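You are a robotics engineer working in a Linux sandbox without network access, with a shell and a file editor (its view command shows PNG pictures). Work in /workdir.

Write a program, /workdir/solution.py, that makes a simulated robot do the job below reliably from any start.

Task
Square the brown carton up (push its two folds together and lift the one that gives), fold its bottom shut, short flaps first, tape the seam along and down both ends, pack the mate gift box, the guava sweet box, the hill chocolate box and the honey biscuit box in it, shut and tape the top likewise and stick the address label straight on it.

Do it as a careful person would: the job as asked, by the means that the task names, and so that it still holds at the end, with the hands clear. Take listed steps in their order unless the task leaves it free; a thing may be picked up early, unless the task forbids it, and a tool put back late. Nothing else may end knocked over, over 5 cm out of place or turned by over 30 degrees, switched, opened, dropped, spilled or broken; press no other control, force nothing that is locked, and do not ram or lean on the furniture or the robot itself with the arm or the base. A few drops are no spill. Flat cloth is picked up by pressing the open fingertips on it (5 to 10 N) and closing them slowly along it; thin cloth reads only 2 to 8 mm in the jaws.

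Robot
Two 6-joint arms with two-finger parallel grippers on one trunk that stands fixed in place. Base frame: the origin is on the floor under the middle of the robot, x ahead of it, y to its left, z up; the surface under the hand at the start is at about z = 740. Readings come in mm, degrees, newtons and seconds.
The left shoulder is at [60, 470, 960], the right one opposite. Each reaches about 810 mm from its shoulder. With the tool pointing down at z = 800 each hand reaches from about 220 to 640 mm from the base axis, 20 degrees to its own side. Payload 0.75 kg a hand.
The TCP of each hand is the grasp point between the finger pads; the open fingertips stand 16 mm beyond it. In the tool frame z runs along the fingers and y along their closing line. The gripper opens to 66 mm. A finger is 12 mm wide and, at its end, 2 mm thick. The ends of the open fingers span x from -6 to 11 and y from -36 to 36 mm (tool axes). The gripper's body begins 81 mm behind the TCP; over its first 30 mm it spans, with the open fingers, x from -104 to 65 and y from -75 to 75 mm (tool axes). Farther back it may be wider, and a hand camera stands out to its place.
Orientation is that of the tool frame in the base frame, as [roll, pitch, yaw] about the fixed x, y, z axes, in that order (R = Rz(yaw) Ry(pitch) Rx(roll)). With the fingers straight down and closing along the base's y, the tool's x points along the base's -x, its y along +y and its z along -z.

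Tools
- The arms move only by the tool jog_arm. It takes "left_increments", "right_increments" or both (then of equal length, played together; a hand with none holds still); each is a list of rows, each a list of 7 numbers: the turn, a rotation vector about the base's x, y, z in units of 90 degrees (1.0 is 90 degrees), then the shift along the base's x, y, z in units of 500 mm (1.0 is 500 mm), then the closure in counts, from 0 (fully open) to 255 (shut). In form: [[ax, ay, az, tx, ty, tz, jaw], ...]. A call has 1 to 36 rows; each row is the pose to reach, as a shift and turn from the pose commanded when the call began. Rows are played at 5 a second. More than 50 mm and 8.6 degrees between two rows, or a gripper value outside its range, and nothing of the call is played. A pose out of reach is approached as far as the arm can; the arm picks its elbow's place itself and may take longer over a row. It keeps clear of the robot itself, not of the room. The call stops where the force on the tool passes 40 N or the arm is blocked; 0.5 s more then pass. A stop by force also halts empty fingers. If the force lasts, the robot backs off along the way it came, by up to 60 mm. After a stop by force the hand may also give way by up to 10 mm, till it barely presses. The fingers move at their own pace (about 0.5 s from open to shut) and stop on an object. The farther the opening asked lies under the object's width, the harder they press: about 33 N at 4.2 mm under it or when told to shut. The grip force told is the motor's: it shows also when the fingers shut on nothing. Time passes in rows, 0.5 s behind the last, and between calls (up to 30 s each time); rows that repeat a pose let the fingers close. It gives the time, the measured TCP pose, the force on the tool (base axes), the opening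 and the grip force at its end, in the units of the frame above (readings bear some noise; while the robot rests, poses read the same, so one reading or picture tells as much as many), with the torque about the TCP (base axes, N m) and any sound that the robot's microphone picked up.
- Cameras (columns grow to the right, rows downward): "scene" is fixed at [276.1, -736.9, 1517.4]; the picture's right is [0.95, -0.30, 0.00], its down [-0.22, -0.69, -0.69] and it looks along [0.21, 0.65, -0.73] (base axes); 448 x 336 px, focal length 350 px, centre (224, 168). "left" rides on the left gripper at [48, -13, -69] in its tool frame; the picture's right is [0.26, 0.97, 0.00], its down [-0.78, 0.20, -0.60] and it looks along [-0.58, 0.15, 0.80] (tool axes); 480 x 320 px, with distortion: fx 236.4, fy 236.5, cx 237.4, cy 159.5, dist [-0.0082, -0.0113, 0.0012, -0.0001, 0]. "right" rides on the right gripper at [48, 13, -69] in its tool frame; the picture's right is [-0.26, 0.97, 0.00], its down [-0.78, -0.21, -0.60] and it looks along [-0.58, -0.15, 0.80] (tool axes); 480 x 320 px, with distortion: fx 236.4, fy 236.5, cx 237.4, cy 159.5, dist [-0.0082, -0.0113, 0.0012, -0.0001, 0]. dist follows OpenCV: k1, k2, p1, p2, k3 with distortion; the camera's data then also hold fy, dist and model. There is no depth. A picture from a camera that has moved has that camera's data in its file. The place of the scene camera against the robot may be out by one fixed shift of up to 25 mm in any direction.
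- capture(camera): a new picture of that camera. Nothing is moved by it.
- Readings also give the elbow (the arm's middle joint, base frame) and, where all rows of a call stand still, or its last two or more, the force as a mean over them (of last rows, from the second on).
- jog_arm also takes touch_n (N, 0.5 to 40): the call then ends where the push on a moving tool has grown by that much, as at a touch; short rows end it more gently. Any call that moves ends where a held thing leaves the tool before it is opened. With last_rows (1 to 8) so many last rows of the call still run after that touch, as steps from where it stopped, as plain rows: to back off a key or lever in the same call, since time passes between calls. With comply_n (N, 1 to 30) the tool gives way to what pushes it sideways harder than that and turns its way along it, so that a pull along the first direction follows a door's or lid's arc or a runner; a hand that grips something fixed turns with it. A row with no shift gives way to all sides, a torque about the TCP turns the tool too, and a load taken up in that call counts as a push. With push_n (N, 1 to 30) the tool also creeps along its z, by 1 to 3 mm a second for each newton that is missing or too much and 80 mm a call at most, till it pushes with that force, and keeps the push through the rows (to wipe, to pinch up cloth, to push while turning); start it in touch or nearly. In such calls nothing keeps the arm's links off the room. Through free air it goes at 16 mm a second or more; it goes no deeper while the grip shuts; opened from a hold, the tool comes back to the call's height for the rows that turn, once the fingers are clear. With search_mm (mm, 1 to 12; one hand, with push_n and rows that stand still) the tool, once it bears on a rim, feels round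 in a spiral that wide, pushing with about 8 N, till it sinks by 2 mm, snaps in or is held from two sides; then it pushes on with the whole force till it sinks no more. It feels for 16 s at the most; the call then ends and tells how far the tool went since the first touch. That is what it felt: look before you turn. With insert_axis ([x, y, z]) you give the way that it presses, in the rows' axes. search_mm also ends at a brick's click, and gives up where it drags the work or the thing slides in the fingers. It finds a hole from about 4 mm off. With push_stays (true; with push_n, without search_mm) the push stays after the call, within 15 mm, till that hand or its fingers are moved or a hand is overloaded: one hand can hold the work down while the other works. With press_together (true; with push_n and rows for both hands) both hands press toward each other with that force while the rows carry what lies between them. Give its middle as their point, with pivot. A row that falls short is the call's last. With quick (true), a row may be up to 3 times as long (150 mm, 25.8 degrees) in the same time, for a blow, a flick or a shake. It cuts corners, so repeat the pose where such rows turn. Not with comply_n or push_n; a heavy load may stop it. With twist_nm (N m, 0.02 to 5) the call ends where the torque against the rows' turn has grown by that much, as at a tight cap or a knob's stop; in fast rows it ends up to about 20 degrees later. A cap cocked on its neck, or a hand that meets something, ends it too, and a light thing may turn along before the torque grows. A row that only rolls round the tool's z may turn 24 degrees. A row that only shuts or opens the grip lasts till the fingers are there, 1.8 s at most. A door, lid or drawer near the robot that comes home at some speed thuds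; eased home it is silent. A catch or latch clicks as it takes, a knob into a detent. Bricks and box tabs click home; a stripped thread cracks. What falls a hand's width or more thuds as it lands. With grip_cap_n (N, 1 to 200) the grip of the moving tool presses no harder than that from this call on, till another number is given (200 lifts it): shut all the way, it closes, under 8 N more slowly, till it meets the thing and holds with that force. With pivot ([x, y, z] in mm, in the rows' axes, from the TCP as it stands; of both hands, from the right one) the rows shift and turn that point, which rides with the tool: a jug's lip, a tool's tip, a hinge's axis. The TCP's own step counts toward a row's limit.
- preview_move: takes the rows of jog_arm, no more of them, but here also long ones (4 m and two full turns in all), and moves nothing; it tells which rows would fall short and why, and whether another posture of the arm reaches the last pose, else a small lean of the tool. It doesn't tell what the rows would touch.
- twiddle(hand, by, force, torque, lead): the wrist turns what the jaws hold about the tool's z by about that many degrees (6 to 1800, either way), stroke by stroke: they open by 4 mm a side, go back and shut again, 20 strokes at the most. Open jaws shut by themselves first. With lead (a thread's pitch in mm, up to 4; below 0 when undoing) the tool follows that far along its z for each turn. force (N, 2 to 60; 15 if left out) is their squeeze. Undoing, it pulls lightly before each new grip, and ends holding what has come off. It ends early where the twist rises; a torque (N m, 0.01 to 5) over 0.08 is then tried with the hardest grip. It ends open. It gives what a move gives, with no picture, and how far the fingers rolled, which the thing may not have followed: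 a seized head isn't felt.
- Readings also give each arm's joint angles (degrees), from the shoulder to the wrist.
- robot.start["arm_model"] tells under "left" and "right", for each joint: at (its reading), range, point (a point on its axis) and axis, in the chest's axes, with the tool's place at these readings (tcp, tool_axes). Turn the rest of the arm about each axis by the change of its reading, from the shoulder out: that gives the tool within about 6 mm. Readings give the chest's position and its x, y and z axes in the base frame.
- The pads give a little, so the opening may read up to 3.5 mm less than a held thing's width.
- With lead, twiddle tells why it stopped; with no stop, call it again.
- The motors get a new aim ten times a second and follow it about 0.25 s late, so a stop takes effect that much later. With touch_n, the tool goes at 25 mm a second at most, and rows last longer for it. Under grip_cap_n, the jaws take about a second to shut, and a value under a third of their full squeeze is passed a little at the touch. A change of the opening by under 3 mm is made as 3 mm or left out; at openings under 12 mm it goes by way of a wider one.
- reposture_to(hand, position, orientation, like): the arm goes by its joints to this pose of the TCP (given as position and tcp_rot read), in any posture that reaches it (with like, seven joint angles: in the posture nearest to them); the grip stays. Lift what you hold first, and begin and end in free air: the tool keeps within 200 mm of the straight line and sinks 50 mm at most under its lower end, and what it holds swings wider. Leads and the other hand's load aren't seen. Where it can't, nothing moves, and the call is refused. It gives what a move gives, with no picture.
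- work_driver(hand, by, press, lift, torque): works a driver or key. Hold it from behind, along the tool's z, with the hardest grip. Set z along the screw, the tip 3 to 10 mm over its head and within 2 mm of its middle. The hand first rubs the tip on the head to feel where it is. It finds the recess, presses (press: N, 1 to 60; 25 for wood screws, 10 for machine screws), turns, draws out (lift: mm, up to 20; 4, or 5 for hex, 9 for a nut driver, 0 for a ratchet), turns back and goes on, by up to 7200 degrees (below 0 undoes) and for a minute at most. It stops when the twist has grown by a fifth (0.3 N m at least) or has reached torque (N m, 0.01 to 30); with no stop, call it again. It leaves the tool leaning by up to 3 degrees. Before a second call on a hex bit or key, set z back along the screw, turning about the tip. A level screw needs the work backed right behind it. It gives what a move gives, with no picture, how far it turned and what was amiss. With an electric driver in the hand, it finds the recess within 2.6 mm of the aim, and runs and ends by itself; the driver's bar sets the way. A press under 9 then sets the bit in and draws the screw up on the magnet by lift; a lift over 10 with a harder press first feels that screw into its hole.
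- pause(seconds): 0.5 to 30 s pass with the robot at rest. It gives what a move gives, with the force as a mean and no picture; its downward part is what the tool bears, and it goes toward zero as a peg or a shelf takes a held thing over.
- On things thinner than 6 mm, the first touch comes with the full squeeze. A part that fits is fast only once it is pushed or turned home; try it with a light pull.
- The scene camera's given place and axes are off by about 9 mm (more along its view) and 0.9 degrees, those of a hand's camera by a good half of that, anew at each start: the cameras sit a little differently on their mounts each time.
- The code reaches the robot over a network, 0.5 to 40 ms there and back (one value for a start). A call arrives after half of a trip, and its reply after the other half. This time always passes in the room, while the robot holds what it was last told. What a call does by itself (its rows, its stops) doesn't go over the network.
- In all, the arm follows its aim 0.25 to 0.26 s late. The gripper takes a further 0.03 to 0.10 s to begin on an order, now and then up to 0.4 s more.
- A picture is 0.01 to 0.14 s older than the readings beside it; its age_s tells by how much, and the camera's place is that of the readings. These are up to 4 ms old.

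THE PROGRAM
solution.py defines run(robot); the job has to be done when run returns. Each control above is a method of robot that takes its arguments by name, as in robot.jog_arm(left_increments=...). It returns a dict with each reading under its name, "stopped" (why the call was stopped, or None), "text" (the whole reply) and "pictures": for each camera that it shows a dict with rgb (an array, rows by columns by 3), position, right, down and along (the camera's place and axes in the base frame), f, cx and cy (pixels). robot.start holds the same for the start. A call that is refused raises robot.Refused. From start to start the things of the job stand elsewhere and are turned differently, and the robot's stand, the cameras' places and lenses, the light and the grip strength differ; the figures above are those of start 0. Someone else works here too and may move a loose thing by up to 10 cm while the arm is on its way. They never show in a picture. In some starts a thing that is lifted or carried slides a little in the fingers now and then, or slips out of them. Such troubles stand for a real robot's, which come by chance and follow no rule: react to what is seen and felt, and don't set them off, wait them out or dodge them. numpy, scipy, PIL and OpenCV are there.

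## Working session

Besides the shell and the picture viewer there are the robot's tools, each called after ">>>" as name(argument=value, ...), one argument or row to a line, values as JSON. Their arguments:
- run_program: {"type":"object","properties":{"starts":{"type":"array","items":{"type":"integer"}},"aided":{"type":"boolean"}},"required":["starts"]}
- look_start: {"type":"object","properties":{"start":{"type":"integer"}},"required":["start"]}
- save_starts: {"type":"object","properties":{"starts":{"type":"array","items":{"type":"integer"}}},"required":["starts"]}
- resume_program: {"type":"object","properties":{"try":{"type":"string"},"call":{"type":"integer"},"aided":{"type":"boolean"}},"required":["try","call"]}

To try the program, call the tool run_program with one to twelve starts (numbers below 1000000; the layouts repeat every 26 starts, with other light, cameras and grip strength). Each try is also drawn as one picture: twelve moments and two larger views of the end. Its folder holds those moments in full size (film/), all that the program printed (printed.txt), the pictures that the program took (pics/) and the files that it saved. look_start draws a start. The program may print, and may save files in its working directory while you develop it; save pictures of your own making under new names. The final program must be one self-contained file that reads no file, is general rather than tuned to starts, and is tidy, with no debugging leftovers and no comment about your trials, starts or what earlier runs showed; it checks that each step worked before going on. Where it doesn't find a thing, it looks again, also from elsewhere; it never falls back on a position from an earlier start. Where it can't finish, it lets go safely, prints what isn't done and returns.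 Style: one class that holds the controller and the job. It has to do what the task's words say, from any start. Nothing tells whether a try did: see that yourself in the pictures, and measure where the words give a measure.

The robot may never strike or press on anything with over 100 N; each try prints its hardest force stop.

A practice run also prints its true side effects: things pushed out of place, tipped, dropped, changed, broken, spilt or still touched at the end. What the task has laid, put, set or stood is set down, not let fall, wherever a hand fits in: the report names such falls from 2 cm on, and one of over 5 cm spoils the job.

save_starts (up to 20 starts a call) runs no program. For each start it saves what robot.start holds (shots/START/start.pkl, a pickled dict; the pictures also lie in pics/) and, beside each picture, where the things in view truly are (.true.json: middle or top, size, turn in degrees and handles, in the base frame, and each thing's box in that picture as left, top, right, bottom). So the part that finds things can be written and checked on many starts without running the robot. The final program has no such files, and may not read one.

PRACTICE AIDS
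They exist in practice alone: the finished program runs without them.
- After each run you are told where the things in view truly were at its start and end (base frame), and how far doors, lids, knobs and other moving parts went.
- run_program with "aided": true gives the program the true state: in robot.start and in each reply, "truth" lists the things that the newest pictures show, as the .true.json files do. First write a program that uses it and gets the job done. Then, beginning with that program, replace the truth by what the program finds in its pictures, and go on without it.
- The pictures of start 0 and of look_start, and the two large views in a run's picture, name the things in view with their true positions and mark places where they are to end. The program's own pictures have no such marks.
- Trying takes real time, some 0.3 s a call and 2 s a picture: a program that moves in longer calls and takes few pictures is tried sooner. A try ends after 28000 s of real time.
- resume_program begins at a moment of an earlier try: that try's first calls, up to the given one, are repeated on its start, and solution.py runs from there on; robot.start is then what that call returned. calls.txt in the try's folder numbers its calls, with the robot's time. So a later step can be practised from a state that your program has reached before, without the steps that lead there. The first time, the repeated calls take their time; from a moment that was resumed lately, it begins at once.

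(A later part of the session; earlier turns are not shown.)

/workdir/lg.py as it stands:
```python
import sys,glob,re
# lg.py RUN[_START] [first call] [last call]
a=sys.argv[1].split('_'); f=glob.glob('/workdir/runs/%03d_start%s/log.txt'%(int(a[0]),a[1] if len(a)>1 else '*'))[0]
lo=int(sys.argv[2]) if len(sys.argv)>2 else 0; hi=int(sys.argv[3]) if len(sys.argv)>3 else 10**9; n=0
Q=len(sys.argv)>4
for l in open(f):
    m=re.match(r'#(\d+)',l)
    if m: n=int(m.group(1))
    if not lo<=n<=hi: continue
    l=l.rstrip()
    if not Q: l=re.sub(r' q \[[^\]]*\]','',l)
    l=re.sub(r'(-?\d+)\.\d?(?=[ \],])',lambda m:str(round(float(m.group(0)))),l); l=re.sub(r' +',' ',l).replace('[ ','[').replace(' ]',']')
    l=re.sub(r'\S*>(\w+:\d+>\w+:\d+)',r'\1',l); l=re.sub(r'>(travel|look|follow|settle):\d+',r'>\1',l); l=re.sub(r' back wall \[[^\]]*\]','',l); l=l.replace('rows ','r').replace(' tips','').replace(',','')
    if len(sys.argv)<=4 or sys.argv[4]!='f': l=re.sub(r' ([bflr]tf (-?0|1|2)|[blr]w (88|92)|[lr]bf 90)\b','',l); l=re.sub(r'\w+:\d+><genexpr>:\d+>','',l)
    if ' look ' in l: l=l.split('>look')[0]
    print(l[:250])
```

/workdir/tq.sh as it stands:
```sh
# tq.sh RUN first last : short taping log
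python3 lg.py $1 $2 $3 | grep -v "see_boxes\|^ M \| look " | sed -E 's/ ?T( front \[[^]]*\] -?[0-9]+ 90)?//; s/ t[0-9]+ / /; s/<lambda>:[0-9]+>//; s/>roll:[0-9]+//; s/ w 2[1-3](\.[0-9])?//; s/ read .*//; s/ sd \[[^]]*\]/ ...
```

```bash
cd /workdir; cat src/f_flaps.py src/h_pack.py src/i_label.py src/z_tail.py
```

```text
    # The flaps

    def note_carton(self, rim, values):
        """`values` are those of carton_shape: place, shear and the flaps' angles."""
        self.carton = SimpleNamespace(rim=rim, place=vec(*values[:3]), shear=values[3], flaps=vec(*values[4:]))
        size = 2 * HALF_WIDTH + 6, 2 * HALF_LENGTH + 6 + 2 * HALF_WIDTH * abs(sin(values[3])), rim - TABLE + FLAP * cos(min(values[4:]))
        self.obstacles['carton'] = block((*values[:2], TABLE), values[2], size)

    def see_carton(self, views, flaps=None):
        """Finds the standing carton, with its flaps near the given angles, or as they were."""
        c = self.carton
        self.note_carton(c.rim, self.find_card(views, lambda *v: carton_shape(c.rim, *v), [(*c.place, c.shear, *(flaps or c.flaps))],
                                               (8, 8, 2, 0, 0, 0, 0, 0), (30, 30, 10, 8, 8, 8, 8, 8)))

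    def frame(self, place=None):
        """The middle of the carton's rim, and its axes along and across."""
        x, y, yaw = self.carton.place if place is None else place
        return vec(x, y, self.carton.rim), heading(yaw + 90), heading(yaw)

    def spot_near(self, spot):
        """A place for the standing carton, drawn back from `spot` as far as the label's feeder demands."""
        def cost(place):
            points = np.array([turn(Z * place[2]) @ vec(a, b, 0) for a in np.linspace(-89, 89, 9) for b in np.linspace(-124, 124, 11)])
            gap = clearance(points + (*place[:2], TABLE + LABEL_HEIGHT), self.blocks('table', 'carton', *BOXES))
            return norm(place - spot) + 4 * max(0, 18 - gap)

        return min((vec(*spot) - (x, y, 0) for x in (0, 7, 14, 21) for y in (0, 10, 20)), key=cost)

    def on_flap(self, hinge, out, angle, radius, tool, opening):
        """The outer fingertip on a flap that is folded in by an angle."""
        point = hinge + radius * (Z * cos(angle) - out * sin(angle)) + 2 * (out * cos(angle) + Z * sin(angle))
        return tips_at(point, tool, opening, np.sign(tool[:, 1] @ out))

    def on_short_flap(self, hand, angle, opening, place=None, shear=0, lean=17, radius=None):
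        """The left hand works the near short flap and the right hand the far one."""
        middle, along, across = self.frame(place)
        end, across = -SIDE[hand], turn(Z * shear) @ across
        out = end * np.cross(Z, across)
        tool = leaning(end * across, (end * across, lean - min(angle, 84) / 12), (out, min(angle / 2, 45)))
        hinge = middle + end * HALF_LENGTH * along - 4 * Z - 12 * across
        return self.on_flap(hinge, out, angle, radius or 66 - min(angle, 100) / 10, tool, opening)

    def fold_short_flaps(self, spot):
        """Squares the carton by its short flaps and folds them in; the hands stay on them."""
        for _ in range(3):
            c = self.carton
            pinch = {h: next(p for p in (self.on_short_flap(h, 0, 4, None, c.shear, lean) for lean in range(17, 42, 3))
                             if leeway(h, backed(p, 45)) > 3) for h in HANDS}
            self.travel({h: [backed(pinch[h], 48, OPEN)] for h in HANDS})
            self.move({h: [shifted(pinch[h], 0, OPEN)] for h in HANDS}, step=20)
            self.grip(HANDS, 0)
            if all(self.holds(h, 4, 2.2) for h in HANDS):
                break
            self.move({h: [shifted(pinch[h], 0, OPEN), backed(pinch[h], 48, OPEN)] for h in HANDS})
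            self.see_carton(self.overview())
        else:
            raise RuntimeError('the short flaps are not to be gripped')
        self.move({h: [shifted(self.on_short_flap(h, 0, 4, c.place + (spot - c.place) * k, c.shear + (2 - c.shear) * k), 0, 0)
                       for k in (.25, .5, .75, 1)] for h in HANDS}, step=15, swing=4, hold=1)
        self.note_carton(c.rim, (*spot, 0, 0, 0, 0, 0))
        wipe = (8, 12), (16, 18), (24, 24), (34, 30), (46, 36), (60, 40), (75, 36), (90, 28), (100, 20)
        if not self.follow({h: [self.on_short_flap(h, *w) for w in wipe] for h in HANDS}):
            raise RuntimeError('the short flaps do not fold')

    def wedged(self, distance, up, lean, opening):
        """The right hand over the seam, by its far fingertip."""
        middle, along, across = self.frame()
        tool = leaning(-across, (-across, 13), (-along, lean))
        return tips_at(middle + distance * along + up * Z, tool, opening, np.sign(tool[:, 1] @ -along))

    def on_long_flap(self, hand, *way):
        """The side of the shut fingers on a long flap's edge, through (angle, press).

        A push on the flap's face would slide the carton. The left hand works the back flap."""
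        middle, along, across = self.frame()
        out, (distance, slant), poses = -SIDE[hand] * across, {LEFT: (95, 27), RIGHT: (-10, 0)}[hand], []
        for angle, press in way:
            tool = leaning(out, (out, np.interp(angle, (20, 90), (83, 55))), (along, slant))
            edge = middle + distance * along + (HALF_WIDTH + 1 - FLAP * sin(angle)) * out + FLAP * cos(angle) * Z
            poses.append((edge - press * Z - tool @ vec(12, 0, 1), tool, 0))
        return poses

    def trap_short_flaps(self):
        """Holds both short flaps down with the outsides of the right fingers until the back flap lies over them."""
        self.drop_lead(*HANDS)
        wedge = (-62, -14, 38, 20), (-48, -16, 26, 24), (-34, -21, 16, 40), (-28, -27, 7, OPEN)
        self.move({LEFT: [self.on_short_flap(LEFT, 104, 0, radius=r) for r in (50, 46, 46, 46)],
                   RIGHT: [self.wedged(*a) for a in wedge]}, step=12)
        self.settle([RIGHT], tries=1)
        self.go(LEFT, shifted(self.on_short_flap(LEFT, 80, 0, radius=46), 40 * Z + 25 * self.frame()[1]),
                *self.on_long_flap(LEFT, (50, -75), (0, -22)), swing=8)
        self.go(LEFT, *self.on_long_flap(LEFT, (0, 22), (15, 22), (30, 20), (45, 17), (57, 15)), step=10)
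        self.go(RIGHT, self.wedged(-20, -27, 3, 40), self.wedged(-10, 70, 0, 20), *self.on_long_flap(RIGHT, (45, -70), (0, -22)), swing=8)

    def fold_long_flaps(self):
        """Creases each long flap flat; they spring half way back, and keep the short ones down."""
        self.trap_short_flaps()
        down, up = ((70, 14), (82, 14), (92, 18), (92, 18)), ((72, 0), (52, -8), (45, -45))
        self.move({LEFT: self.on_long_flap(LEFT, *down, *up),
                   RIGHT: self.on_long_flap(RIGHT, (0, -10), (0, 5), (0, 22), (10, 22), (20, 22), (30, 20), (45, 17))}, step=12)
        self.go(RIGHT, *self.on_long_flap(RIGHT, (57, 15), *down, *up), step=12)
        self.note_carton(self.carton.rim, (*self.carton.place, 0, 88, 88, 50, 50))
        self.see_carton(self.overview())
        if self.carton.flaps[2:].min() < 30:
            raise RuntimeError('the long flaps do not fold')

    # Turning the carton over and packing it

    def at_walls(self, *way, gap=0, squeeze=0):
        """Both hands' fingertips at the long walls, through (place, height, roll, lean)."""
        ways = {h: [] for h in HANDS}
        for hand, ((x, y, yaw), z, roll, lean) in itertools.product(HANDS, way):
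            out, up = -SIDE[hand] * heading(yaw), turn(heading(yaw) * roll) @ Z
            point = vec(x, y, z) + (HALF_WIDTH + 3 + 6 * abs(sin(lean)) + gap) * out
            ways[hand].append(pressing(hand, tips_at(point, axes(-out * cos(lean) - up * sin(lean), up), OPEN), -squeeze * out))
        return ways

    def carry(self, *way):
        """Squeezes the carton between both hands, takes it along a way and lets go.

        The fingertips only hold while they stand square to the walls."""
        self.move(self.at_walls(way[0], gap=16), step=25)
        self.move(self.at_walls(way[0], squeeze=3), step=12)
        for stage in way:
            stop = self.move(self.at_walls(stage, squeeze=17), step=15, swing=7)
            if stop or norm(self.tips(LEFT) - self.tips(RIGHT)) < 2 * HALF_WIDTH - 15:
                raise RuntimeError('the carton has slipped')
        self.move(self.at_walls(way[-1], gap=16), step=12)

    def turn_over(self):
        """Rolls the carton onto its end and on onto its taped bottom."""
        if self.make_room():
            self.see_carton(self.overview())

        def spot(place, ahead):
            return place + vec(*heading(place[2] - 90)[:2], 0) * ahead

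        start, end = self.carton.place, vec(*TURN_SPOT)
        turned = spot(vec(*start[:2], end[2]), -20)
        self.travel(self.at_walls((spot(start, -20), 945, 0, 30), gap=45))
        self.carry((spot(start, -20), 908, 0, 30), (turned, 908, 0, 30), (turned, 905, 0, 4), (spot(end, -20), 905, 0, 4))
        self.carry((spot(end, 20), 905, 0, 4), (spot(end, 20), 935, 0, 2), (spot(end, 45), 972, -30, 0),
                   (spot(end, 15), 968, -60, 0), (end, 930, -90, 0), (end, 882, -90, 0))
        place = self.spot_near(PACK_SPOT)
        start, end = spot(end, 54), spot(place, -14)
        landing = vec(end[0], *TURN_SPOT[1:])
        self.carry((start, 884, -90, 0), (start, 915, -100, 0), (start, 925, -135, 0), (landing, 890, -180, -4),
                   (landing, 842, -180, -8), (landing, 822, -180, -20), (landing, 824, -180, -30), (end, 824, -180, -30))
        self.move(self.at_walls((end, 900, -180, -34), gap=70))
        self.note_carton(TABLE + WALL + 3, (*place, 0, 0, 0, 0, 0))
        self.see_carton(self.overview())

    def in_carton(self, name, end, height, tilt=0):
        """The left hand with a box whose underside is at a height over its stack's place."""
        middle, along, _ = self.frame()
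        distance, lean, offset = STACKS[name]
        box = SimpleNamespace(foot=vec(*(middle + distance * along)[:2], height), yaw=yaw_of(along), size=self.boxes[name].size)
        position, tool, _ = self.box_grip(box, 1, lean, offset)
        return position, turn(along * tilt) @ tool, 0

    def pack_box(self, name):
        """Tries to set a box on its stack in the carton; returns whether it lies there."""
        ends = self.packing_ends(name, self.boxes[name])
        if not ends:
            if not (self.park(name, False) or self.drag_box(name)):
                raise RuntimeError(f'the {name} is out of reach')
            return False
        end = min(ends, key=lambda e: abs(wrap(yaw_of(heading(self.boxes[name].yaw) * e) - 175)))
        if not self.take_box(LEFT, name, end, *STACKS[name][1:]):
            return False
        height = TABLE + 7 + sum(self.boxes[n].size[2] for n in self.packed if STACKS[n] == STACKS[name])
        over = self.carton.rim + FLAP + 20
        tilt = next((a for a in (0, 6, 12) if leeway(LEFT, self.in_carton(name, 1, over, a)) > 4), 18)
        if not self.carried(LEFT, name, self.travel({LEFT: [raised(self.goal[LEFT]), self.in_carton(name, 1, over, tilt)]}, step=55, swing=14)):
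            return False
        self.go(LEFT, self.in_carton(name, 1, over - 70, tilt / 2), self.in_carton(name, 1, over - 110), step=22)
        self.settle([LEFT])
        self.go(LEFT, self.in_carton(name, 1, height - 3), step=14, hold=1)
        if self.lag(LEFT)[2] < -20:
            raise RuntimeError(f'the {name} does not go into the carton')
        self.put_box(LEFT)
        self.go(LEFT, *(shifted(self.in_carton(name, 1, z, a), 0, OPEN) for z, a in ((over - 110, 0), (over - 70, tilt / 2), (over, tilt))))
        return True

    def pack(self):
        for name in BOXES:
            if not any(self.pack_box(name) for _ in range(6)):
                raise RuntimeError(f'the {name} is not to be packed')
            self.packed.append(name)
        self.see_carton(self.overview())

    # The label

    def at_label(self, middle, yaw, slant, opening, back=0):
        """The left jaws on the free end of a level label, which they come at from the side by `slant`."""
        way = heading(yaw - slant)
        point = middle - 45 * heading(yaw) + 18 * heading(yaw + 90) - back * way
        return tips_at(point, axes(way * cos(20) - Z * sin(20), np.cross(way, Z)), opening)

    def on_top(self, distance, up, opening):
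        """The right fingertips on the label."""
        middle, along, across = self.frame()
        return tips_at(middle + distance * along + 40 * across + (up + 2) * Z, leaning(-Z, (-across, 29)), opening)

    def take_label(self):
        """Peels the label off its feeder; returns the slant at which it is held."""
        self.search(LEFT, 'label', self.seek_label, vec(600, 100, TABLE) if self.label is None else self.label)
        middle, yaw = vec(*self.label[:2], TABLE + LABEL_HEIGHT), self.label[2]
        slant = next((a for a in (55, 62, 70, 78) if leeway(LEFT, self.at_label(middle, yaw, a, 0), True) > 6), 55)
        self.repose(LEFT, self.at_label(middle + 60 * Z, yaw, slant, 32, 70), True)
        self.go(LEFT, self.at_label(middle, yaw, slant, 32, 45))
        self.settle([LEFT], 1.5)
        self.go(LEFT, self.at_label(middle, yaw, slant, 32), step=12)
        self.settle([LEFT], 1.5, 1)
        self.grip([LEFT], 0)
        self.go(LEFT, *(self.at_label(middle - back * heading(yaw) + up * Z, yaw, slant, 0)
                        for back, up in ((10, 20), (20, 50), (40, 90), (80, 160))), step=12)
        return slant

    def see_label(self, views, middle, yaw, droop):
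        """How far the label's middle and yaw are from those given; None if it is not seen near them."""
        guess = vec(*(middle - LABEL[0] / 2 * heading(yaw)), yaw, droop)
        values, _, agree = self.fit(views, lambda v: [('white', label_shape(*v))], guess, (15, 15, 2, 10, 1 + droop / 5), (16, 10, 6, 4))
        shift = values[:3] + LABEL[0] / 2 * heading(values[3]) - middle
        return (shift * (1, 1, 0), values[3] - yaw) if agree > .35 else None

    def stick_label(self):
        """Lays the label on the back flap, its hanging end first, and smooths it down by spreading the right fingers."""
        def over(distance, up, opening=0, back=0):
            return self.at_label(spot + distance * along + up * Z, yaw, slant, opening, back)

        middle, along, across = self.frame()
        spot, yaw = middle + 42 * across + 2 * Z, yaw_of(-along)
        for _ in range(3):
            slant = self.take_label()
            self.move({LEFT: [over(-12, 150), over(-12, 95)],
                       RIGHT: [self.resting(RIGHT), watching(RIGHT, middle - 110 * across + 330 * Z, spot + 60 * Z)]})
            self.settle([LEFT], 1.5)
            if miss := self.see_label([self.look(RIGHT)], spot - 12 * along + 95 * Z, yaw, 58):
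                break
            self.go(LEFT, over(-12, 150, OPEN, 60))
        else:
            raise RuntimeError('the label does not come off its feeder')
        spot, yaw = spot - miss[0] * (norm(miss[0]) > 7), yaw - miss[1] * (abs(miss[1]) > 3)
        self.go(LEFT, over(-10, 45), over(0, 12), step=9)
        self.travel({RIGHT: [self.on_top(-24, 70, 4)]})
        self.go(RIGHT, self.on_top(-24, 20, 4), self.on_top(-24, -5, 4), step=14)
        self.go(RIGHT, self.on_top(-24, -5, 60), hold=2)
        self.go(LEFT, over(0, 12, 14), over(0, 12, 14, 40), step=8)
        self.go(LEFT, over(0, 70, 14, 110))
        self.go(RIGHT, self.on_top(-24, 15, 60), self.on_top(0, 15, 4), self.on_top(22, 15, 4), self.on_top(22, -5, 4), step=14, hold=1)
        self.go(RIGHT, self.on_top(22, -5, 60), hold=2)
        self.go(RIGHT, self.on_top(22, 80, 60))
        self.repose(LEFT, self.resting(LEFT), False)
        views = self.overview()
        self.see_carton(views)
        middle, along, across = self.frame()
        miss = self.see_label(views, middle + 42 * across + 2 * Z, yaw_of(-along), 0)
        if not miss or abs(miss[1]) > 8:
            raise RuntimeError('the label does not lie straight on the carton')

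    # The whole job

    def steps(self):
        def shut(side, spot, tab):
            return [(f'fold the short {side} flaps', lambda: self.fold_short_flaps(self.spot_near(spot))),
                    (f'fold the long {side} flaps', self.fold_long_flaps), (f'tape the {side}', lambda: self.tape(tab))]

        return [('find the things', self.survey), ('make room', self.make_room), ('square the carton up', self.square_up),
                ('stand it up', self.stand_up), *shut('bottom', BOTTOM_SPOT, 60), ('turn it over', self.turn_over),
                ('pack the boxes', self.pack), *shut('top', TOP_SPOT, 47), ('stick the label on', self.stick_label)]

    def let_go(self):
        """Sets down what the hands hold, and draws them back."""
        if self.gun_home is not None and self.has_gun():
            self.put_gun()
        for hand in HANDS:
            if len(self.load[hand]):
                position, tool, _ = self.pose(hand)
                self.go(hand, shifted(self.goal[hand], (TABLE - (self.load[hand] @ tool.T + position)[:, 2].min()) * Z), step=10, touch_n=12)
        self.grip(HANDS, OPEN)
        self.move({h: [shifted(backed(self.pose(h), 50), 60 * Z, OPEN)] for h in HANDS})

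    def run(self):
        steps = self.steps()
        for k, (_, step) in enumerate(steps):
            try:
                step()
            except (RuntimeError, self.robot.Refused) as trouble:
                print(f'Stopped: {trouble}. Not done: ' + ', '.join(name for name, _ in steps[k:]) + '.')
                with contextlib.suppress(RuntimeError, self.robot.Refused):
                    self.let_go()
                return
        print('The carton is packed, taped and labelled.')


def run(robot):
    CartonJob(robot).run()
```

```bash
cd /workdir; sh tq.sh 101_41 115 160 250
```

```text
 ; fit see_carton:1255>find_card:1029 [356 -90 67 0 88 88 50 50] -> [364 -86 66 0 88 88 46 42] agree 0.71 ;== step 6 tape the bottom: call 115 sim 166 wall 574
#116 see_gun:1385>travel | r [496 -628 895] lag [0 1 2] F [0 0 3] w 65.9 ; bbf 46 fbf 46 ; fit see_gun:1386>seek_gun:812 [545 -611 0] -> [532 -607 4] agree 0.87
#118 take_gun:1450>lift_gun:1425 | r [490 -628 797] lag [1 1 1] F [2 0 3] w 55.8 ; bbf 46 fbf 46
#119 take_gun:1450>lift_gun:1427 | r [489 -627 754] lag [2 0 2] F [-3 2 5] w 55.8 ; bbf 46 fbf 46
#120 lift_gun:1428>settle | r [492 -629 755] lag [0 2 1] F [0 -1 -3] w 55.8 ; bbf 46 fbf 46
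#121 take_gun:1450>lift_gun:1429 | r [493 -628 756] lag [-2 1 0] F [0 0 -2] ; bbf 46 fbf 46
#122 take_gun:1450>lift_gun:1430 | r [488 -625 916] lag [3 -1 10] F [1 0 -9] ; bbf 46 fbf 46
#123 take_gun:1450>lift_gun:1431 | r [487 -627 916] lag [4 0 10] F [0 -1 -9] ; bbf 46 fbf 46
#124 bring_gun:1467>travel | r [505 -136 1149] lag [0 1 12] F [-8 -5 -10] | l [247 -16 1073] lag [2 0 2] F [-1 8 -3] w 65.5 ; bbf 46 fbf 46 roller [-162 -4 30] tilt 75 skew [-1 1] ; fit lay_tape:1568>sight_gun:1505 [364 -86 66] -> [375 -91 67] agree 
#126 lay_tape:1569>travel | l [305 -62 999] lag [2 0 5] F [-2 4 0] w 65.5 ; bbf 46 fbf 46 roller [-160 -2 31] tilt 75 skew [-1 0]
#127 lay_tape:1570 | l [306 -67 935] lag [1 6 -20] F [-3 -3 17] w 65.0 ; bbf 87 fbf 90 roller [-160 -2 31] tilt 75 skew [-1 0]
#128 start_tape:1525 | r [548 -156 1092] lag [0 3 12] F [-12 -5 -10] ; bbf 86 fbf 90 roller [-157 -4 -23] tilt 91 skew [-1 0]
#129 start_tape:1529 | r [559 -161 1055] lag [-2 3 10] F [2 0 0] ; bbf 86 fbf 90 roller [-154 -4 -57] tilt 95 skew [-2 0]
#130 start_tape:1530 | r [534 -154 1048] lag [-20 26 12] F [17 2 -2] ; bbf 86 fbf 90 roller [-137 -7 -67] tilt 92 skew [0 1]
#131 start_tape:1531 | r [532 -153 1075] lag [-19 25 12] F [-5 -9 -10] ['heard: rip'] ; bbf 87 fbf 90 roller [-137 -6 -40] tilt 92 skew [0 1]
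#132 roll_along:1539 | r [411 -109 1112] lag [-28 22 3] F [15 2 1] ['heard: rip'] ; bbf 87 btf 3 fbf 90 roller [-124 -23 9] tilt 56 skew [1 2]
#133 lay_tape:1574>roll_along:1541 | l [247 -16 1071] lag [1 -1 4] F [0 8 -4] w 65.5 ; bbf 87 fbf 89 roller [-103 -20 0] tilt 62 skew [-1 0] ; fit roll_along:1542>sight_gun:1505 [364 -86 67] -> [337 -52 74] agree 0.72 ; fit roll_along:1542>sight_gun:
#135 lay_tape:1574>roll_along:1543 | l [369 -10 961] lag [0 -2 3] F [-7 6 -1] w 55.4 ; bbf 87 fbf 89 roller [-135 -54 0] tilt 62 skew [8 1]
#136 lay_tape:1574>roll_along:1544 | l [375 -18 939] lag [-6 4 -23] F [3 -2 16] w 55.4 ; bbf 87 fbf 90 roller [-134 -53 0] tilt 62 skew [8 1]
#137 roll_along:1545 | r [148 33 1056] lag [-2 2 0] F [2 -7 1] ['heard: rip rip rip'] ; bbf 90 fbf 90 roller [36 2 12] tilt 26 skew [4 0]
#138 roll_along:1548 | r [135 38 1050] lag [-4 2 0] F [4 -7 1] ; bbf 90 fbf 90 roller [48 3 11] tilt 25 skew [4 0]
#139 roll_along:1548 | r [128 40 1051] lag [-4 2 0] F [3 -7 0] ; bbf 90 fbf 90 roller [53 4 13] tilt 24 skew [4 0]
#140 roll_along:1548 | r [122 42 1051] lag [-4 2 0] F [3 -8 1] ['heard: rip'] ; bbf 90 fbf 90 roller [61 6 13] tilt 24 skew [3 0]
#141 roll_along:1548 | r [115 45 1051] lag [-3 2 0] F [4 -8 1] ; bbf 90 fbf 90 roller [68 4 13] tilt 24 skew [4 0]
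#142 roll_along:1548 | r [108 48 1051] lag [-3 2 -1] F [3 -8 1] ; bbf 90 fbf 90 roller [77 5 11] tilt 25 skew [4 0]
#143 roll_along:1548 | r [102 50 1051] lag [-3 2 0] F [4 -8 0] ['heard: rip'] ; bbf 90 fbf 90 roller [82 6 13] tilt 24 skew [4 0]
#144 roll_along:1548 | r [96 52 1051] lag [-4 2 0] F [4 -8 0] ; bbf 90 fbf 90 roller [90 5 12] tilt 25 skew [4 0]
#145 roll_along:1548 | r [89 54 1051] lag [-3 2 0] F [3 -8 1] ; bbf 90 fbf 90 roller [97 8 12] tilt 25 skew [3 0]
#146 end_tape:1555 | r [127 44 1012] lag [2 -3 -16] F [-2 3 12] w 24 ['heard: rip rip rip rip'] ; bbf 90 fbf 90 roller [35 12 11] tilt 11 skew [2 0]
#147 lay_tape:1574 | r [188 23 1096] lag [-13 2 -28] F [1 -3 10] w 24.5 ; bbf 90 fbf 90 roller [34 15 12] tilt 44 skew [3 -3]
#148 lay_tape:1574 | r [218 11 1113] lag [-13 4 -34] F [0 -3 14] w 25 ['heard: rip'] ; bbf 90 fbf 90 roller [30 17 12] tilt 53 skew [2 -4]
#149 end_tape:1558 | r [111 -58 1164] lag [3 -2 10] F [-1 8 0] ['heard: rip snap'] ; bbf 90 fbf 90 roller [132 -101 54] tilt 59 skew [4 2]
#150 lay_tape:1575 | l [370 -10 976] lag [-2 -2 4] F [0 0 -3] w 55.4 ; bbf 90 fbf 90 roller [128 -104 54] tilt 58 skew [4 2]
#151 bring_gun:1467>travel | r [509 -126 1149] lag [0 2 12] F [-10 -6 -9] | l [242 -26 1072] lag [1 0 2] F [-2 10 -4] w 65.5 ; bbf 90 fbf 90 roller [-218 -54 26] tilt 75 skew [4 2] ; fit lay_tape:1568>sight_gun:1505 [364 -86 70] -> [380 -74 67] agree
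#153 lay_tape:1569>travel | l [305 -65 1002] lag [1 0 2] F [0 0 2] w 65.5 ; bbf 90 fbf 90 roller [-218 -54 26] tilt 75 skew [4 2]
#154 lay_tape:1570 | l [305 -72 935] lag [1 6 -19] F [-4 -1 16] w 65.9 ; bbf 90 btf 4 fbf 90 ftf -3 roller [-216 -49 27] tilt 75 skew [4 2]
#155 start_tape:1525 | r [553 -143 1093] lag [-1 3 11] F [-12 -6 -11] ; bbf 90 btf 4 fbf 90 ftf -3 roller [-212 -52 -27] tilt 91 skew [4 2]
#156 start_tape:1529 | r [563 -147 1057] lag [-1 4 9] F [2 1 -1] ; bbf 90 btf 4 fbf 90 ftf -3 roller [-208 -49 -59] tilt 95 skew [4 1]
#157 start_tape:1530 | r [516 -118 1046] lag [-1 2 14] F [13 6 -2] ; bbf 90 btf 4 fbf 90 ftf -3 roller [-137 -35 -63] tilt 101 skew [3 2]
#158 start_tape:1531 | r [516 -119 1077] lag [-1 2 10] F [-12 -7 -10] ; bbf 90 btf 4 fbf 90 ftf -3 roller [-138 -35 -34] tilt 100 skew [3 2]
#159 start_tape:1533 | r [555 -144 1083] lag [-2 4 12] F [-13 -5 -10] ; bbf 90 btf 4 fbf 90 ftf -3 roller [-206 -53 -34] tilt 93 skew [4 2]
#160 start_tape:1529 | r [569 -132 1053] lag [-1 4 12] F [-14 -6 -10] ; bbf 90 btf 4 fbf 90 ftf -3 roller [-207 -34 -62] tilt 96 skew [4 2]
```

```bash
cd /workdir; cat vw.py; cat lg.py; cat off.py | head -50; ls runs/101_start41 | head -80 | tr '\n' ' '
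```

```text
import sys,cv2,numpy as np,glob
# usage: vw.py run cols scale name1 name2 ...   (names ending with ~ are turned by 180)
def main(run,cols,scale,names,out='view/a.png'):
    import os
    if os.path.exists(out): os.remove(out)
    R=glob.glob('/workdir/runs/%03d_%s'%(int(run.split('_')[0]),'start'+run.split('_')[1] if '_' in run else '*'))[0]+'/'
    fs=[]
    for n in names:
        fl=n.endswith('~'); n=n.rstrip('~')
        fs+=[(f,fl) for f in sorted(glob.glob(R+n+'.png'))]
    ims=[]
    for f,fl in fs:
        i=cv2.imread(f)
        if fl: i=np.ascontiguousarray(i[::-1,::-1])
        i=cv2.resize(i,None,fx=scale,fy=scale,interpolation=cv2.INTER_CUBIC if scale>1 else cv2.INTER_AREA)
        cv2.putText(i,f.split('/')[-1][:-4],(3,14),cv2.FONT_HERSHEY_SIMPLEX,0.5,(0,255,255),1); ims.append(i)
    h=max(i.shape[0] for i in ims); w=max(i.shape[1] for i in ims)
    M=np.zeros(((len(ims)+cols-1)//cols*h,cols*w,3),np.uint8)
    for k,i in enumerate(ims):
        r,c=divmod(k,cols); M[r*h:r*h+i.shape[0],c*w:c*w+i.shape[1]]=i
    cv2.imwrite(out,M)
if __name__=='__main__': main(sys.argv[1],int(sys.argv[2]),float(sys.argv[3]),sys.argv[4:])
import sys,glob,re
# lg.py RUN[_START] [first call] [last call]
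a=sys.argv[1].split('_'); f=glob.glob('/workdir/runs/%03d_start%s/log.txt'%(int(a[0]),a[1] if len(a)>1 else '*'))[0]
lo=int(sys.argv[2]) if len(sys.argv)>2 else 0; hi=int(sys.argv[3]) if len(sys.argv)>3 else 10**9; n=0
Q=len(sys.argv)>4
for l in open(f):
    m=re.match(r'#(\d+)',l)
    if m: n=int(m.group(1))
    if not lo<=n<=hi: continue
    l=l.rstrip()
    if not Q: l=re.sub(r' q \[[^\]]*\]','',l)
    l=re.sub(r'(-?\d+)\.\d?(?=[ \],])',lambda m:str(round(float(m.group(0)))),l); l=re.sub(r' +',' ',l).replace('[ ','[').replace(' ]',']')
    l=re.sub(r'\S*>(\w+:\d+>\w+:\d+)',r'\1',l); l=re.sub(r'>(travel|look|follow|settle):\d+',r'>\1',l); l=re.sub(r' back wall \[[^\]]*\]','',l); l=l.replace('rows ','r').replace(' tips','').replace(',','')
    if len(sys.argv)<=4 or sys.argv[4]!='f': l=re.sub(r' ([bflr]tf (-?0|1|2)|[blr]w (88|92)|[lr]bf 90)\b','',l); l=re.sub(r'\w+:\d+><genexpr>:\d+>','',l)
    if ' look ' in l: l=l.split('>look')[0]
    print(l[:250])
"""offline helpers: rebuild views from a run"""
import sys,glob,pickle; sys.path.insert(0,'/workdir')
from job import *
np.set_printoptions(precision=1,suppress=True,linewidth=200)
def rdir(r):
    a=str(r).split('_'); return glob.glob('/workdir/runs/%03d_start%s/'%(int(a[0]),a[1] if len(a)>1 else '*'))[0]
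class R0: start=pickle.load(open('/workdir/shots/0/start.pkl','rb'))
def load(r,*ns):
    j=CartonJob(R0); V=[]
    for n in ns:
        d=pickle.load(open(rdir(r)+'v%03d.pkl'%n,'rb')); j.fault=d['fault']; j.table_tint=dict(d['tint']); v=j.view_of(d['hand'],d['shot'],d['joints'],d['pose']); v.truth=d['truth']; V.append(v)
    return j,V
COL=dict(card=(40,90,160),table=(60,110,60),hidden=(50,50,50),white=(255,255,255),red=(0,0,255),orange=(0,160,255),yellow=(0,255,255),purple=(200,0,160),green=(0,255,0))
def draw(j,v,parts,sc=1.5,reach=4):
    m=np.zeros(v.rgb.shape,np.uint8)
    for k in ('table','orange','card','hidden','white','red','yellow','purple','green'): m[v.masks[k]>.5]=COL[k]
    ims=[cv2.resize(np.uint8(np.clip(v.rgb[...,::-1]*1.3,0,255)),None,fx=sc,fy=sc),cv2.resize(m,None,fx=sc,fy=sc,interpolation=0)]
    for c,Q in parts:
        e=j.edges(v,c,Q,reach)
        for im in ims:
            cv2.polylines(im,[np.int32(np.clip(q*sc+.25,-3000,3000)*8) for q in j.project(v,Q)],True,(255,255,0),1,cv2.LINE_AA,3)
            if e:
                for p in e.found: cv2.circle(im,tuple(np.int32(p*sc+.5).tolist()),2,(255,0,255),-1)
        if e: print('found',len(e.found),'expected',e.expected)
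    return np.hstack(ims)
def show(ims): cv2.imwrite('/workdir/view/a.png',np.vstack(ims))
calls.txt ck00.pkl ck01.pkl ck02.pkl ck03.pkl ck04.pkl ck05.pkl ck06.pkl f002.png f003.png f005.png f006.png f008.png f009.png f011.png f012.png f014.png f015.png f017.png f027.png f038.png f047.png f048.png f050.png f060.png f061.png f063.png f064.png f080.png f081.png f092.png f093.png f114.png f115.png f117.png f125.png f134.png f152.png f175.png f203.png f204.png far60.png film film.png log.txt p208.png pics printed.txt rec.pkl solution.py v002.pkl v003.pkl v005.pkl v006.pkl v008.pkl v009.pkl v011.pkl v012.pkl v014.pkl v015.pkl v017.pkl v027.pkl v038.pkl v047.pkl v048.pkl v050.pkl v060.pkl v061.pkl v063.pkl v064.pkl v080.pkl v081.pkl v092.pkl v093.pkl v114.pkl v115.pkl v117.pkl v125.pkl v134.pkl v152.pkl 
```

```bash
cd /workdir; python3 vw.py 101_41 2 1 f125 f134 f152 far60; python3 lg.py 101_41 127 137 | cut -c1-330 | grep -v "^ M"
```

```text
#127 t191 <lambda>:1767>lay_tape:1570 r7 | l [306 -67 935] lag [1 6 -20] F [-3 -3 17] w 65.0
 T bbf 87 fbf 90 roller [-160 -2 31] tilt 75 skew [-1 0] read [-162 1 33] 75
#128 t192 start_tape:1525>roll:1520 r6 | r [548 -156 1092] lag [0 3 12] F [-12 -5 -10] w 21.8
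 T bbf 86 fbf 90 roller [-157 -4 -23] tilt 91 skew [-1 0] read [-159 1 -22] 90
#129 t193 start_tape:1529>roll:1520 r2 | r [559 -161 1055] lag [-2 3 10] F [2 0 0] w 21.8
 T bbf 86 fbf 90 roller [-154 -4 -57] tilt 95 skew [-2 0] read [-156 1 -55] 95
#130 t195 start_tape:1530>roll:1520 r7 | r [534 -154 1048] lag [-20 26 12] F [17 2 -2] w 22.5
 T bbf 86 fbf 90 roller [-137 -7 -67] tilt 92 skew [0 1] read [-122 -1 -60] 98
#131 t196 start_tape:1531>roll:1520 r4 | r [532 -153 1075] lag [-19 25 12] F [-5 -9 -10] w 23 ['heard: rip']
 T bbf 87 fbf 90 roller [-137 -6 -40] tilt 92 skew [0 1] read [-119 -2 -32] 98
#132 t202 roll_along:1539>roll:1520 r25 | r [411 -109 1112] lag [-28 22 3] F [15 2 1] w 23 ['heard: rip']
 T bbf 87 btf 3 fbf 90 roller [-124 -23 9] tilt 56 skew [1 2] read [-106 -14 4] 63
#133 t207 lay_tape:1574>roll_along:1541 r22 | l [247 -16 1071] lag [1 -1 4] F [0 8 -4] w 65.5
 T bbf 87 fbf 89 roller [-103 -20 0] tilt 62 skew [-1 0] read [-94 -16 0] 65
#134 look left sight_gun:1502
 fit roll_along:1542>sight_gun:1505 [364 -86 67] -> [337 -52 74] sd [2 0 0] agree 0.72
 fit roll_along:1542>sight_gun:1507 [0 0 0 0] -> [8 -6 -1 1] sd [2 4 2 1] agree 0.60
 sighted: aim aside 29
#135 t210 lay_tape:1574>roll_along:1543 r12 | l [369 -10 961] lag [0 -2 3] F [-7 6 -1] w 55.4
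 T front [344 36 876] 164 90 bbf 87 fbf 89 roller [-135 -54 0] tilt 62 skew [8 1] read [-126 -46 0] 65
#136 t211 lay_tape:1574>roll_along:1544 r4 | l [375 -18 939] lag [-6 4 -23] F [3 -2 16] w 55.4
 T front [346 34 876] 164 90 bbf 87 fbf 90 roller [-134 -53 0] tilt 62 skew [8 1] read [-126 -45 0] 65
#137 t216 roll_along:1545>roll:1520 r22 | r [148 33 1056] lag [-2 2 0] F [2 -7 1] w 23 ['heard: rip rip rip']
 T front [346 34 876] 164 90 bbf 90 fbf 90 roller [36 2 12] tilt 26 skew [4 0] read [51 10 -2] 33
```

View /workdir/view/a.png

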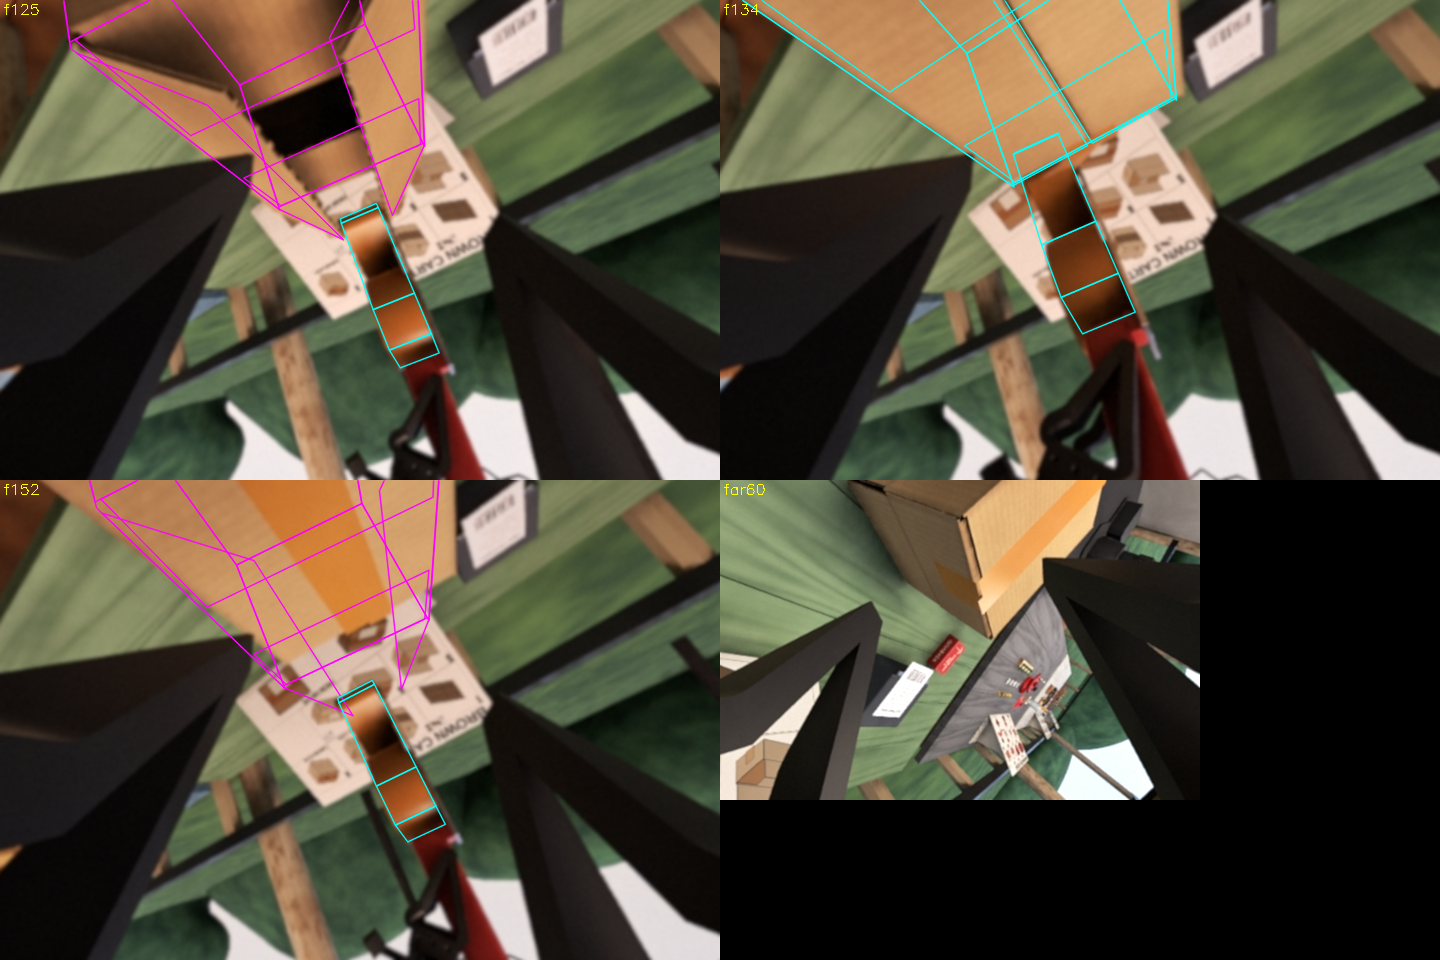

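```bash
cd /workdir; for r in runs/098_start* runs/101_start*; do n=$(basename $r | sed 's/start//'); python3 lg.py $n | grep -v "^ M" | awk -v n=$n '/roll_along:[0-9]+>roll/{ if(!f){f=1; l=$0; getline; print n, l, $0} } /start_tape/{f=0}' | sed -E 's/ t[0-9]+ roll_along:[0-9]+>roll:[0-9]+ r[0-9]+ \| r \[[^]]*\]//; s/\[.heard.*rip.\]//; s/ [PT][0-9]* / /; s/front \[[^]]*\] [-0-9]+ 90//' | cut -c1-170; done
```

```text
098_11 #130 lag [-3 1 0] F [5 4 5] w 23   bbf 90 fbf 90 roller [-88 -8 11] tilt 58 skew [0 -1] read [-67 -12 5] 65
098_11 #275 lag [-2 0 -2] F [6 4 4] w 23   bbf 90 btf 90 fbf 90 ftf 90 ltf 90 rtf 90 roller [-87 11 10] tilt 59 skew [-1 -2] read [-66 2 6] 66
098_19 #128 lag [2 -1 -4] F [4 5 6] w 23   bbf 90 btf 3 fbf 90 roller [-79 4 12] tilt 59 skew [-3 -2] read [-65 -12 9] 65
098_19 #268 lag [-1 0 -2] F [5 3 3] w 23   bbf 90 btf 90 fbf 90 ftf 90 ltf 90 rtf 90 roller [-80 -7 11] tilt 59 skew [-1 -1] read [-65 -18 6] 65
098_2 #160 lag [-3 0 1] F [5 6 5] w 24   bbf 90 fbf 90 roller [-90 -3 12] tilt 58 skew [0 -1] read [-66 -5 4] 66
098_2 #302 lag [-2 -1 -1] F [5 5 3] w 23   bbf 90 btf 90 fbf 90 ftf 90 ltf 90 rtf 90 roller [-84 0 10] tilt 60 skew [0 -1] read [-64 -3 5] 66
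098_3 #170 lag [1 -1 -4] F [4 4 5] w 23   bbf 90 fbf 90 roller [-80 -5 12] tilt 59 skew [0 -1] read [-63 -10 8] 65
098_3 #313 lag [0 0 -11] F [5 6 0] w 21.6  bbf 90 btf 89 fbf 90 ftf 90 ltf 90 rtf 90 roller [-57 -4 12] tilt 67 skew [0 -2] read [-60 -11 14] 67
098_6 #143 lag [0 2 -2] F [3 3 4] w 23   bbf 90 fbf 90 roller [-85 -5 11] tilt 59 skew [0 0] read [-65 -7 7] 65
098_7 #126 lag [0 -2 -2] F [5 5 5] w 23    bbf 90 fbf 90 roller [-76 -9 11] tilt 60 skew [-1 0] read [-60 -10 6] 66
098_8 #192 lag [-2 0 -1] F [5 5 5] w 23   bbf 90 fbf 90 roller [-83 -10 11] tilt 60 skew [-1 0] read [-58 -10 6] 66
098_8 #343 lag [-19 14 0] F [7 2 2] w 24   bbf 90 btf 89 fbf 90 ftf 90 ltf 90 rtf 90 roller [-116 -5 13] tilt 57 skew [-2 -3] read [-86 -17 5] 65
098_9 #138 lag [-9 6 0] F [4 4 4] w 24   bbf 89 fbf 90 roller [-103 -14 15] tilt 57 skew [1 2] read [-81 -1 6] 65
101_26 #127 lag [-3 1 0] F [5 5 3] w 22   bbf 90 fbf 90 roller [-79 2 12] tilt 61 skew [0 -1] read [-64 -4 4] 66
101_26 #275 lag [-1 1 0] F [6 5 2] w 22   bbf 90 btf 90 fbf 90 ftf 90 ltf 90 rtf 90 roller [-75 -8 10] tilt 62 skew [-1 -1] read [-62 -14 4] 66
101_27 #155 lag [-2 0 -2] F [5 4 4] w 24   bbf 90 fbf 90 roller [-91 -5 13] tilt 57 skew [1 0] read [-63 -1 6] 66
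101_27 #180 lag [-2 0 -2] F [5 6 5] w 25   bbf 90 btf 3 fbf 90 roller [-97 -7 13] tilt 55 skew [1 2] read [-63 3 6] 66
101_27 #207 lag [-1 -1 -3] F [4 6 5] w 26   bbf 90 btf 3 fbf 90 roller [-102 -12 12] tilt 54 skew [2 4] read [-62 10 8] 65
101_30 #158 lag [-3 1 0] F [4 6 5] w 24   bbf 90 btf 3 fbf 90 roller [-84 -2 11] tilt 59 skew [-1 -3] read [-68 -20 4] 65
101_31 #110 lag [0 0 -4] F [3 4 5] w 23   bbf 90 fbf 90 roller [-81 -1 12] tilt 60 skew [0 -2] read [-75 -14 8] 65
101_31 #260 lag [-1 -2 -3] F [6 5 3] w 23   bbf 90 btf 90 fbf 90 ftf 90 ltf 90 rtf 90 roller [-80 -2 11] tilt 60 skew [0 -2] read [-74 -14 7] 66
101_36 #181 lag [0 0 -3] F [4 6 6] w 23   bbf 90 fbf 90 roller [-83 -8 11] tilt 60 skew [-1 -1] read [-60 -15 8] 65
101_36 #340 lag [-3 0 -5] F [6 5 4] w 22   bbf 90 btf 90 fbf 90 ftf 90 ltf 90 rtf 90 roller [-78 -8 10] tilt 62 skew [0 -1] read [-61 -12 10] 65
101_39 #109 lag [-26 22 7] F [14 1 2] w 23   bbf 84 btf 4 fbf 90 roller [-131 -28 0] tilt 57 skew [0 -2] read [-107 -42 0] 63
101_41 #132 lag [-28 22 3] F [15 2 1] w 23   bbf 87 btf 3 fbf 90 roller [-124 -23 9] tilt 56 skew [1 2] read [-106 -14 4] 63
101_43 #116 lag [-1 0 -2] F [5 6 4] w 23    bbf 90 fbf 90 roller [-81 -9 12] tilt 60 skew [-1 0] read [-61 -11 7] 65
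101_43 #266 lag [-2 0 -2] F [6 4 3] w 23    bbf 90 btf 90 fbf 90 ftf 90 ltf 90 roller [-82 -7 10] tilt 61 skew [-1 -1] read [-63 -12 6] 65
101_44 #127 lag [-2 0 -4] F [4 5 6] w 23    bbf 90 fbf 90 roller [-83 -6 13] tilt 60 skew [-1 3] read [-55 12 7] 67
101_44 #274 lag [-2 0 -4] F [6 6 5] w 23    bbf 90 btf 90 fbf 90 ftf 90 ltf 90 roller [-77 -4 10] tilt 62 skew [-1 1] read [-54 6 8] 67
101_46 #133 lag [0 0 -2] F [5 5 5] w 22   bbf 90 fbf 90 roller [-77 -1 12] tilt 61 skew [1 -1] read [-65 -8 7] 66
101_46 #279 lag [-2 1 -6] F [7 4 3] w 22   bbf 90 btf 88 fbf 90 ftf 90 ltf 90 rtf 90 roller [-67 2 14] tilt 65 skew [-1 -3] read [-68 -15 10] 65
101_46 #302 lag [-2 1 -8] F [6 4 5] w 22   bbf 90 btf 88 fbf 90 ftf 90 ltf 90 roller [-68 3 14] tilt 64 skew [-1 -2] read [-67 -10 12] 65
101_47 #143 lag [-23 16 8] F [13 4 1] w 25   bbf 84 btf 4 fbf 90 roller [-128 -13 7] tilt 54 skew [1 4] read [-101 -1 -2] 64
```

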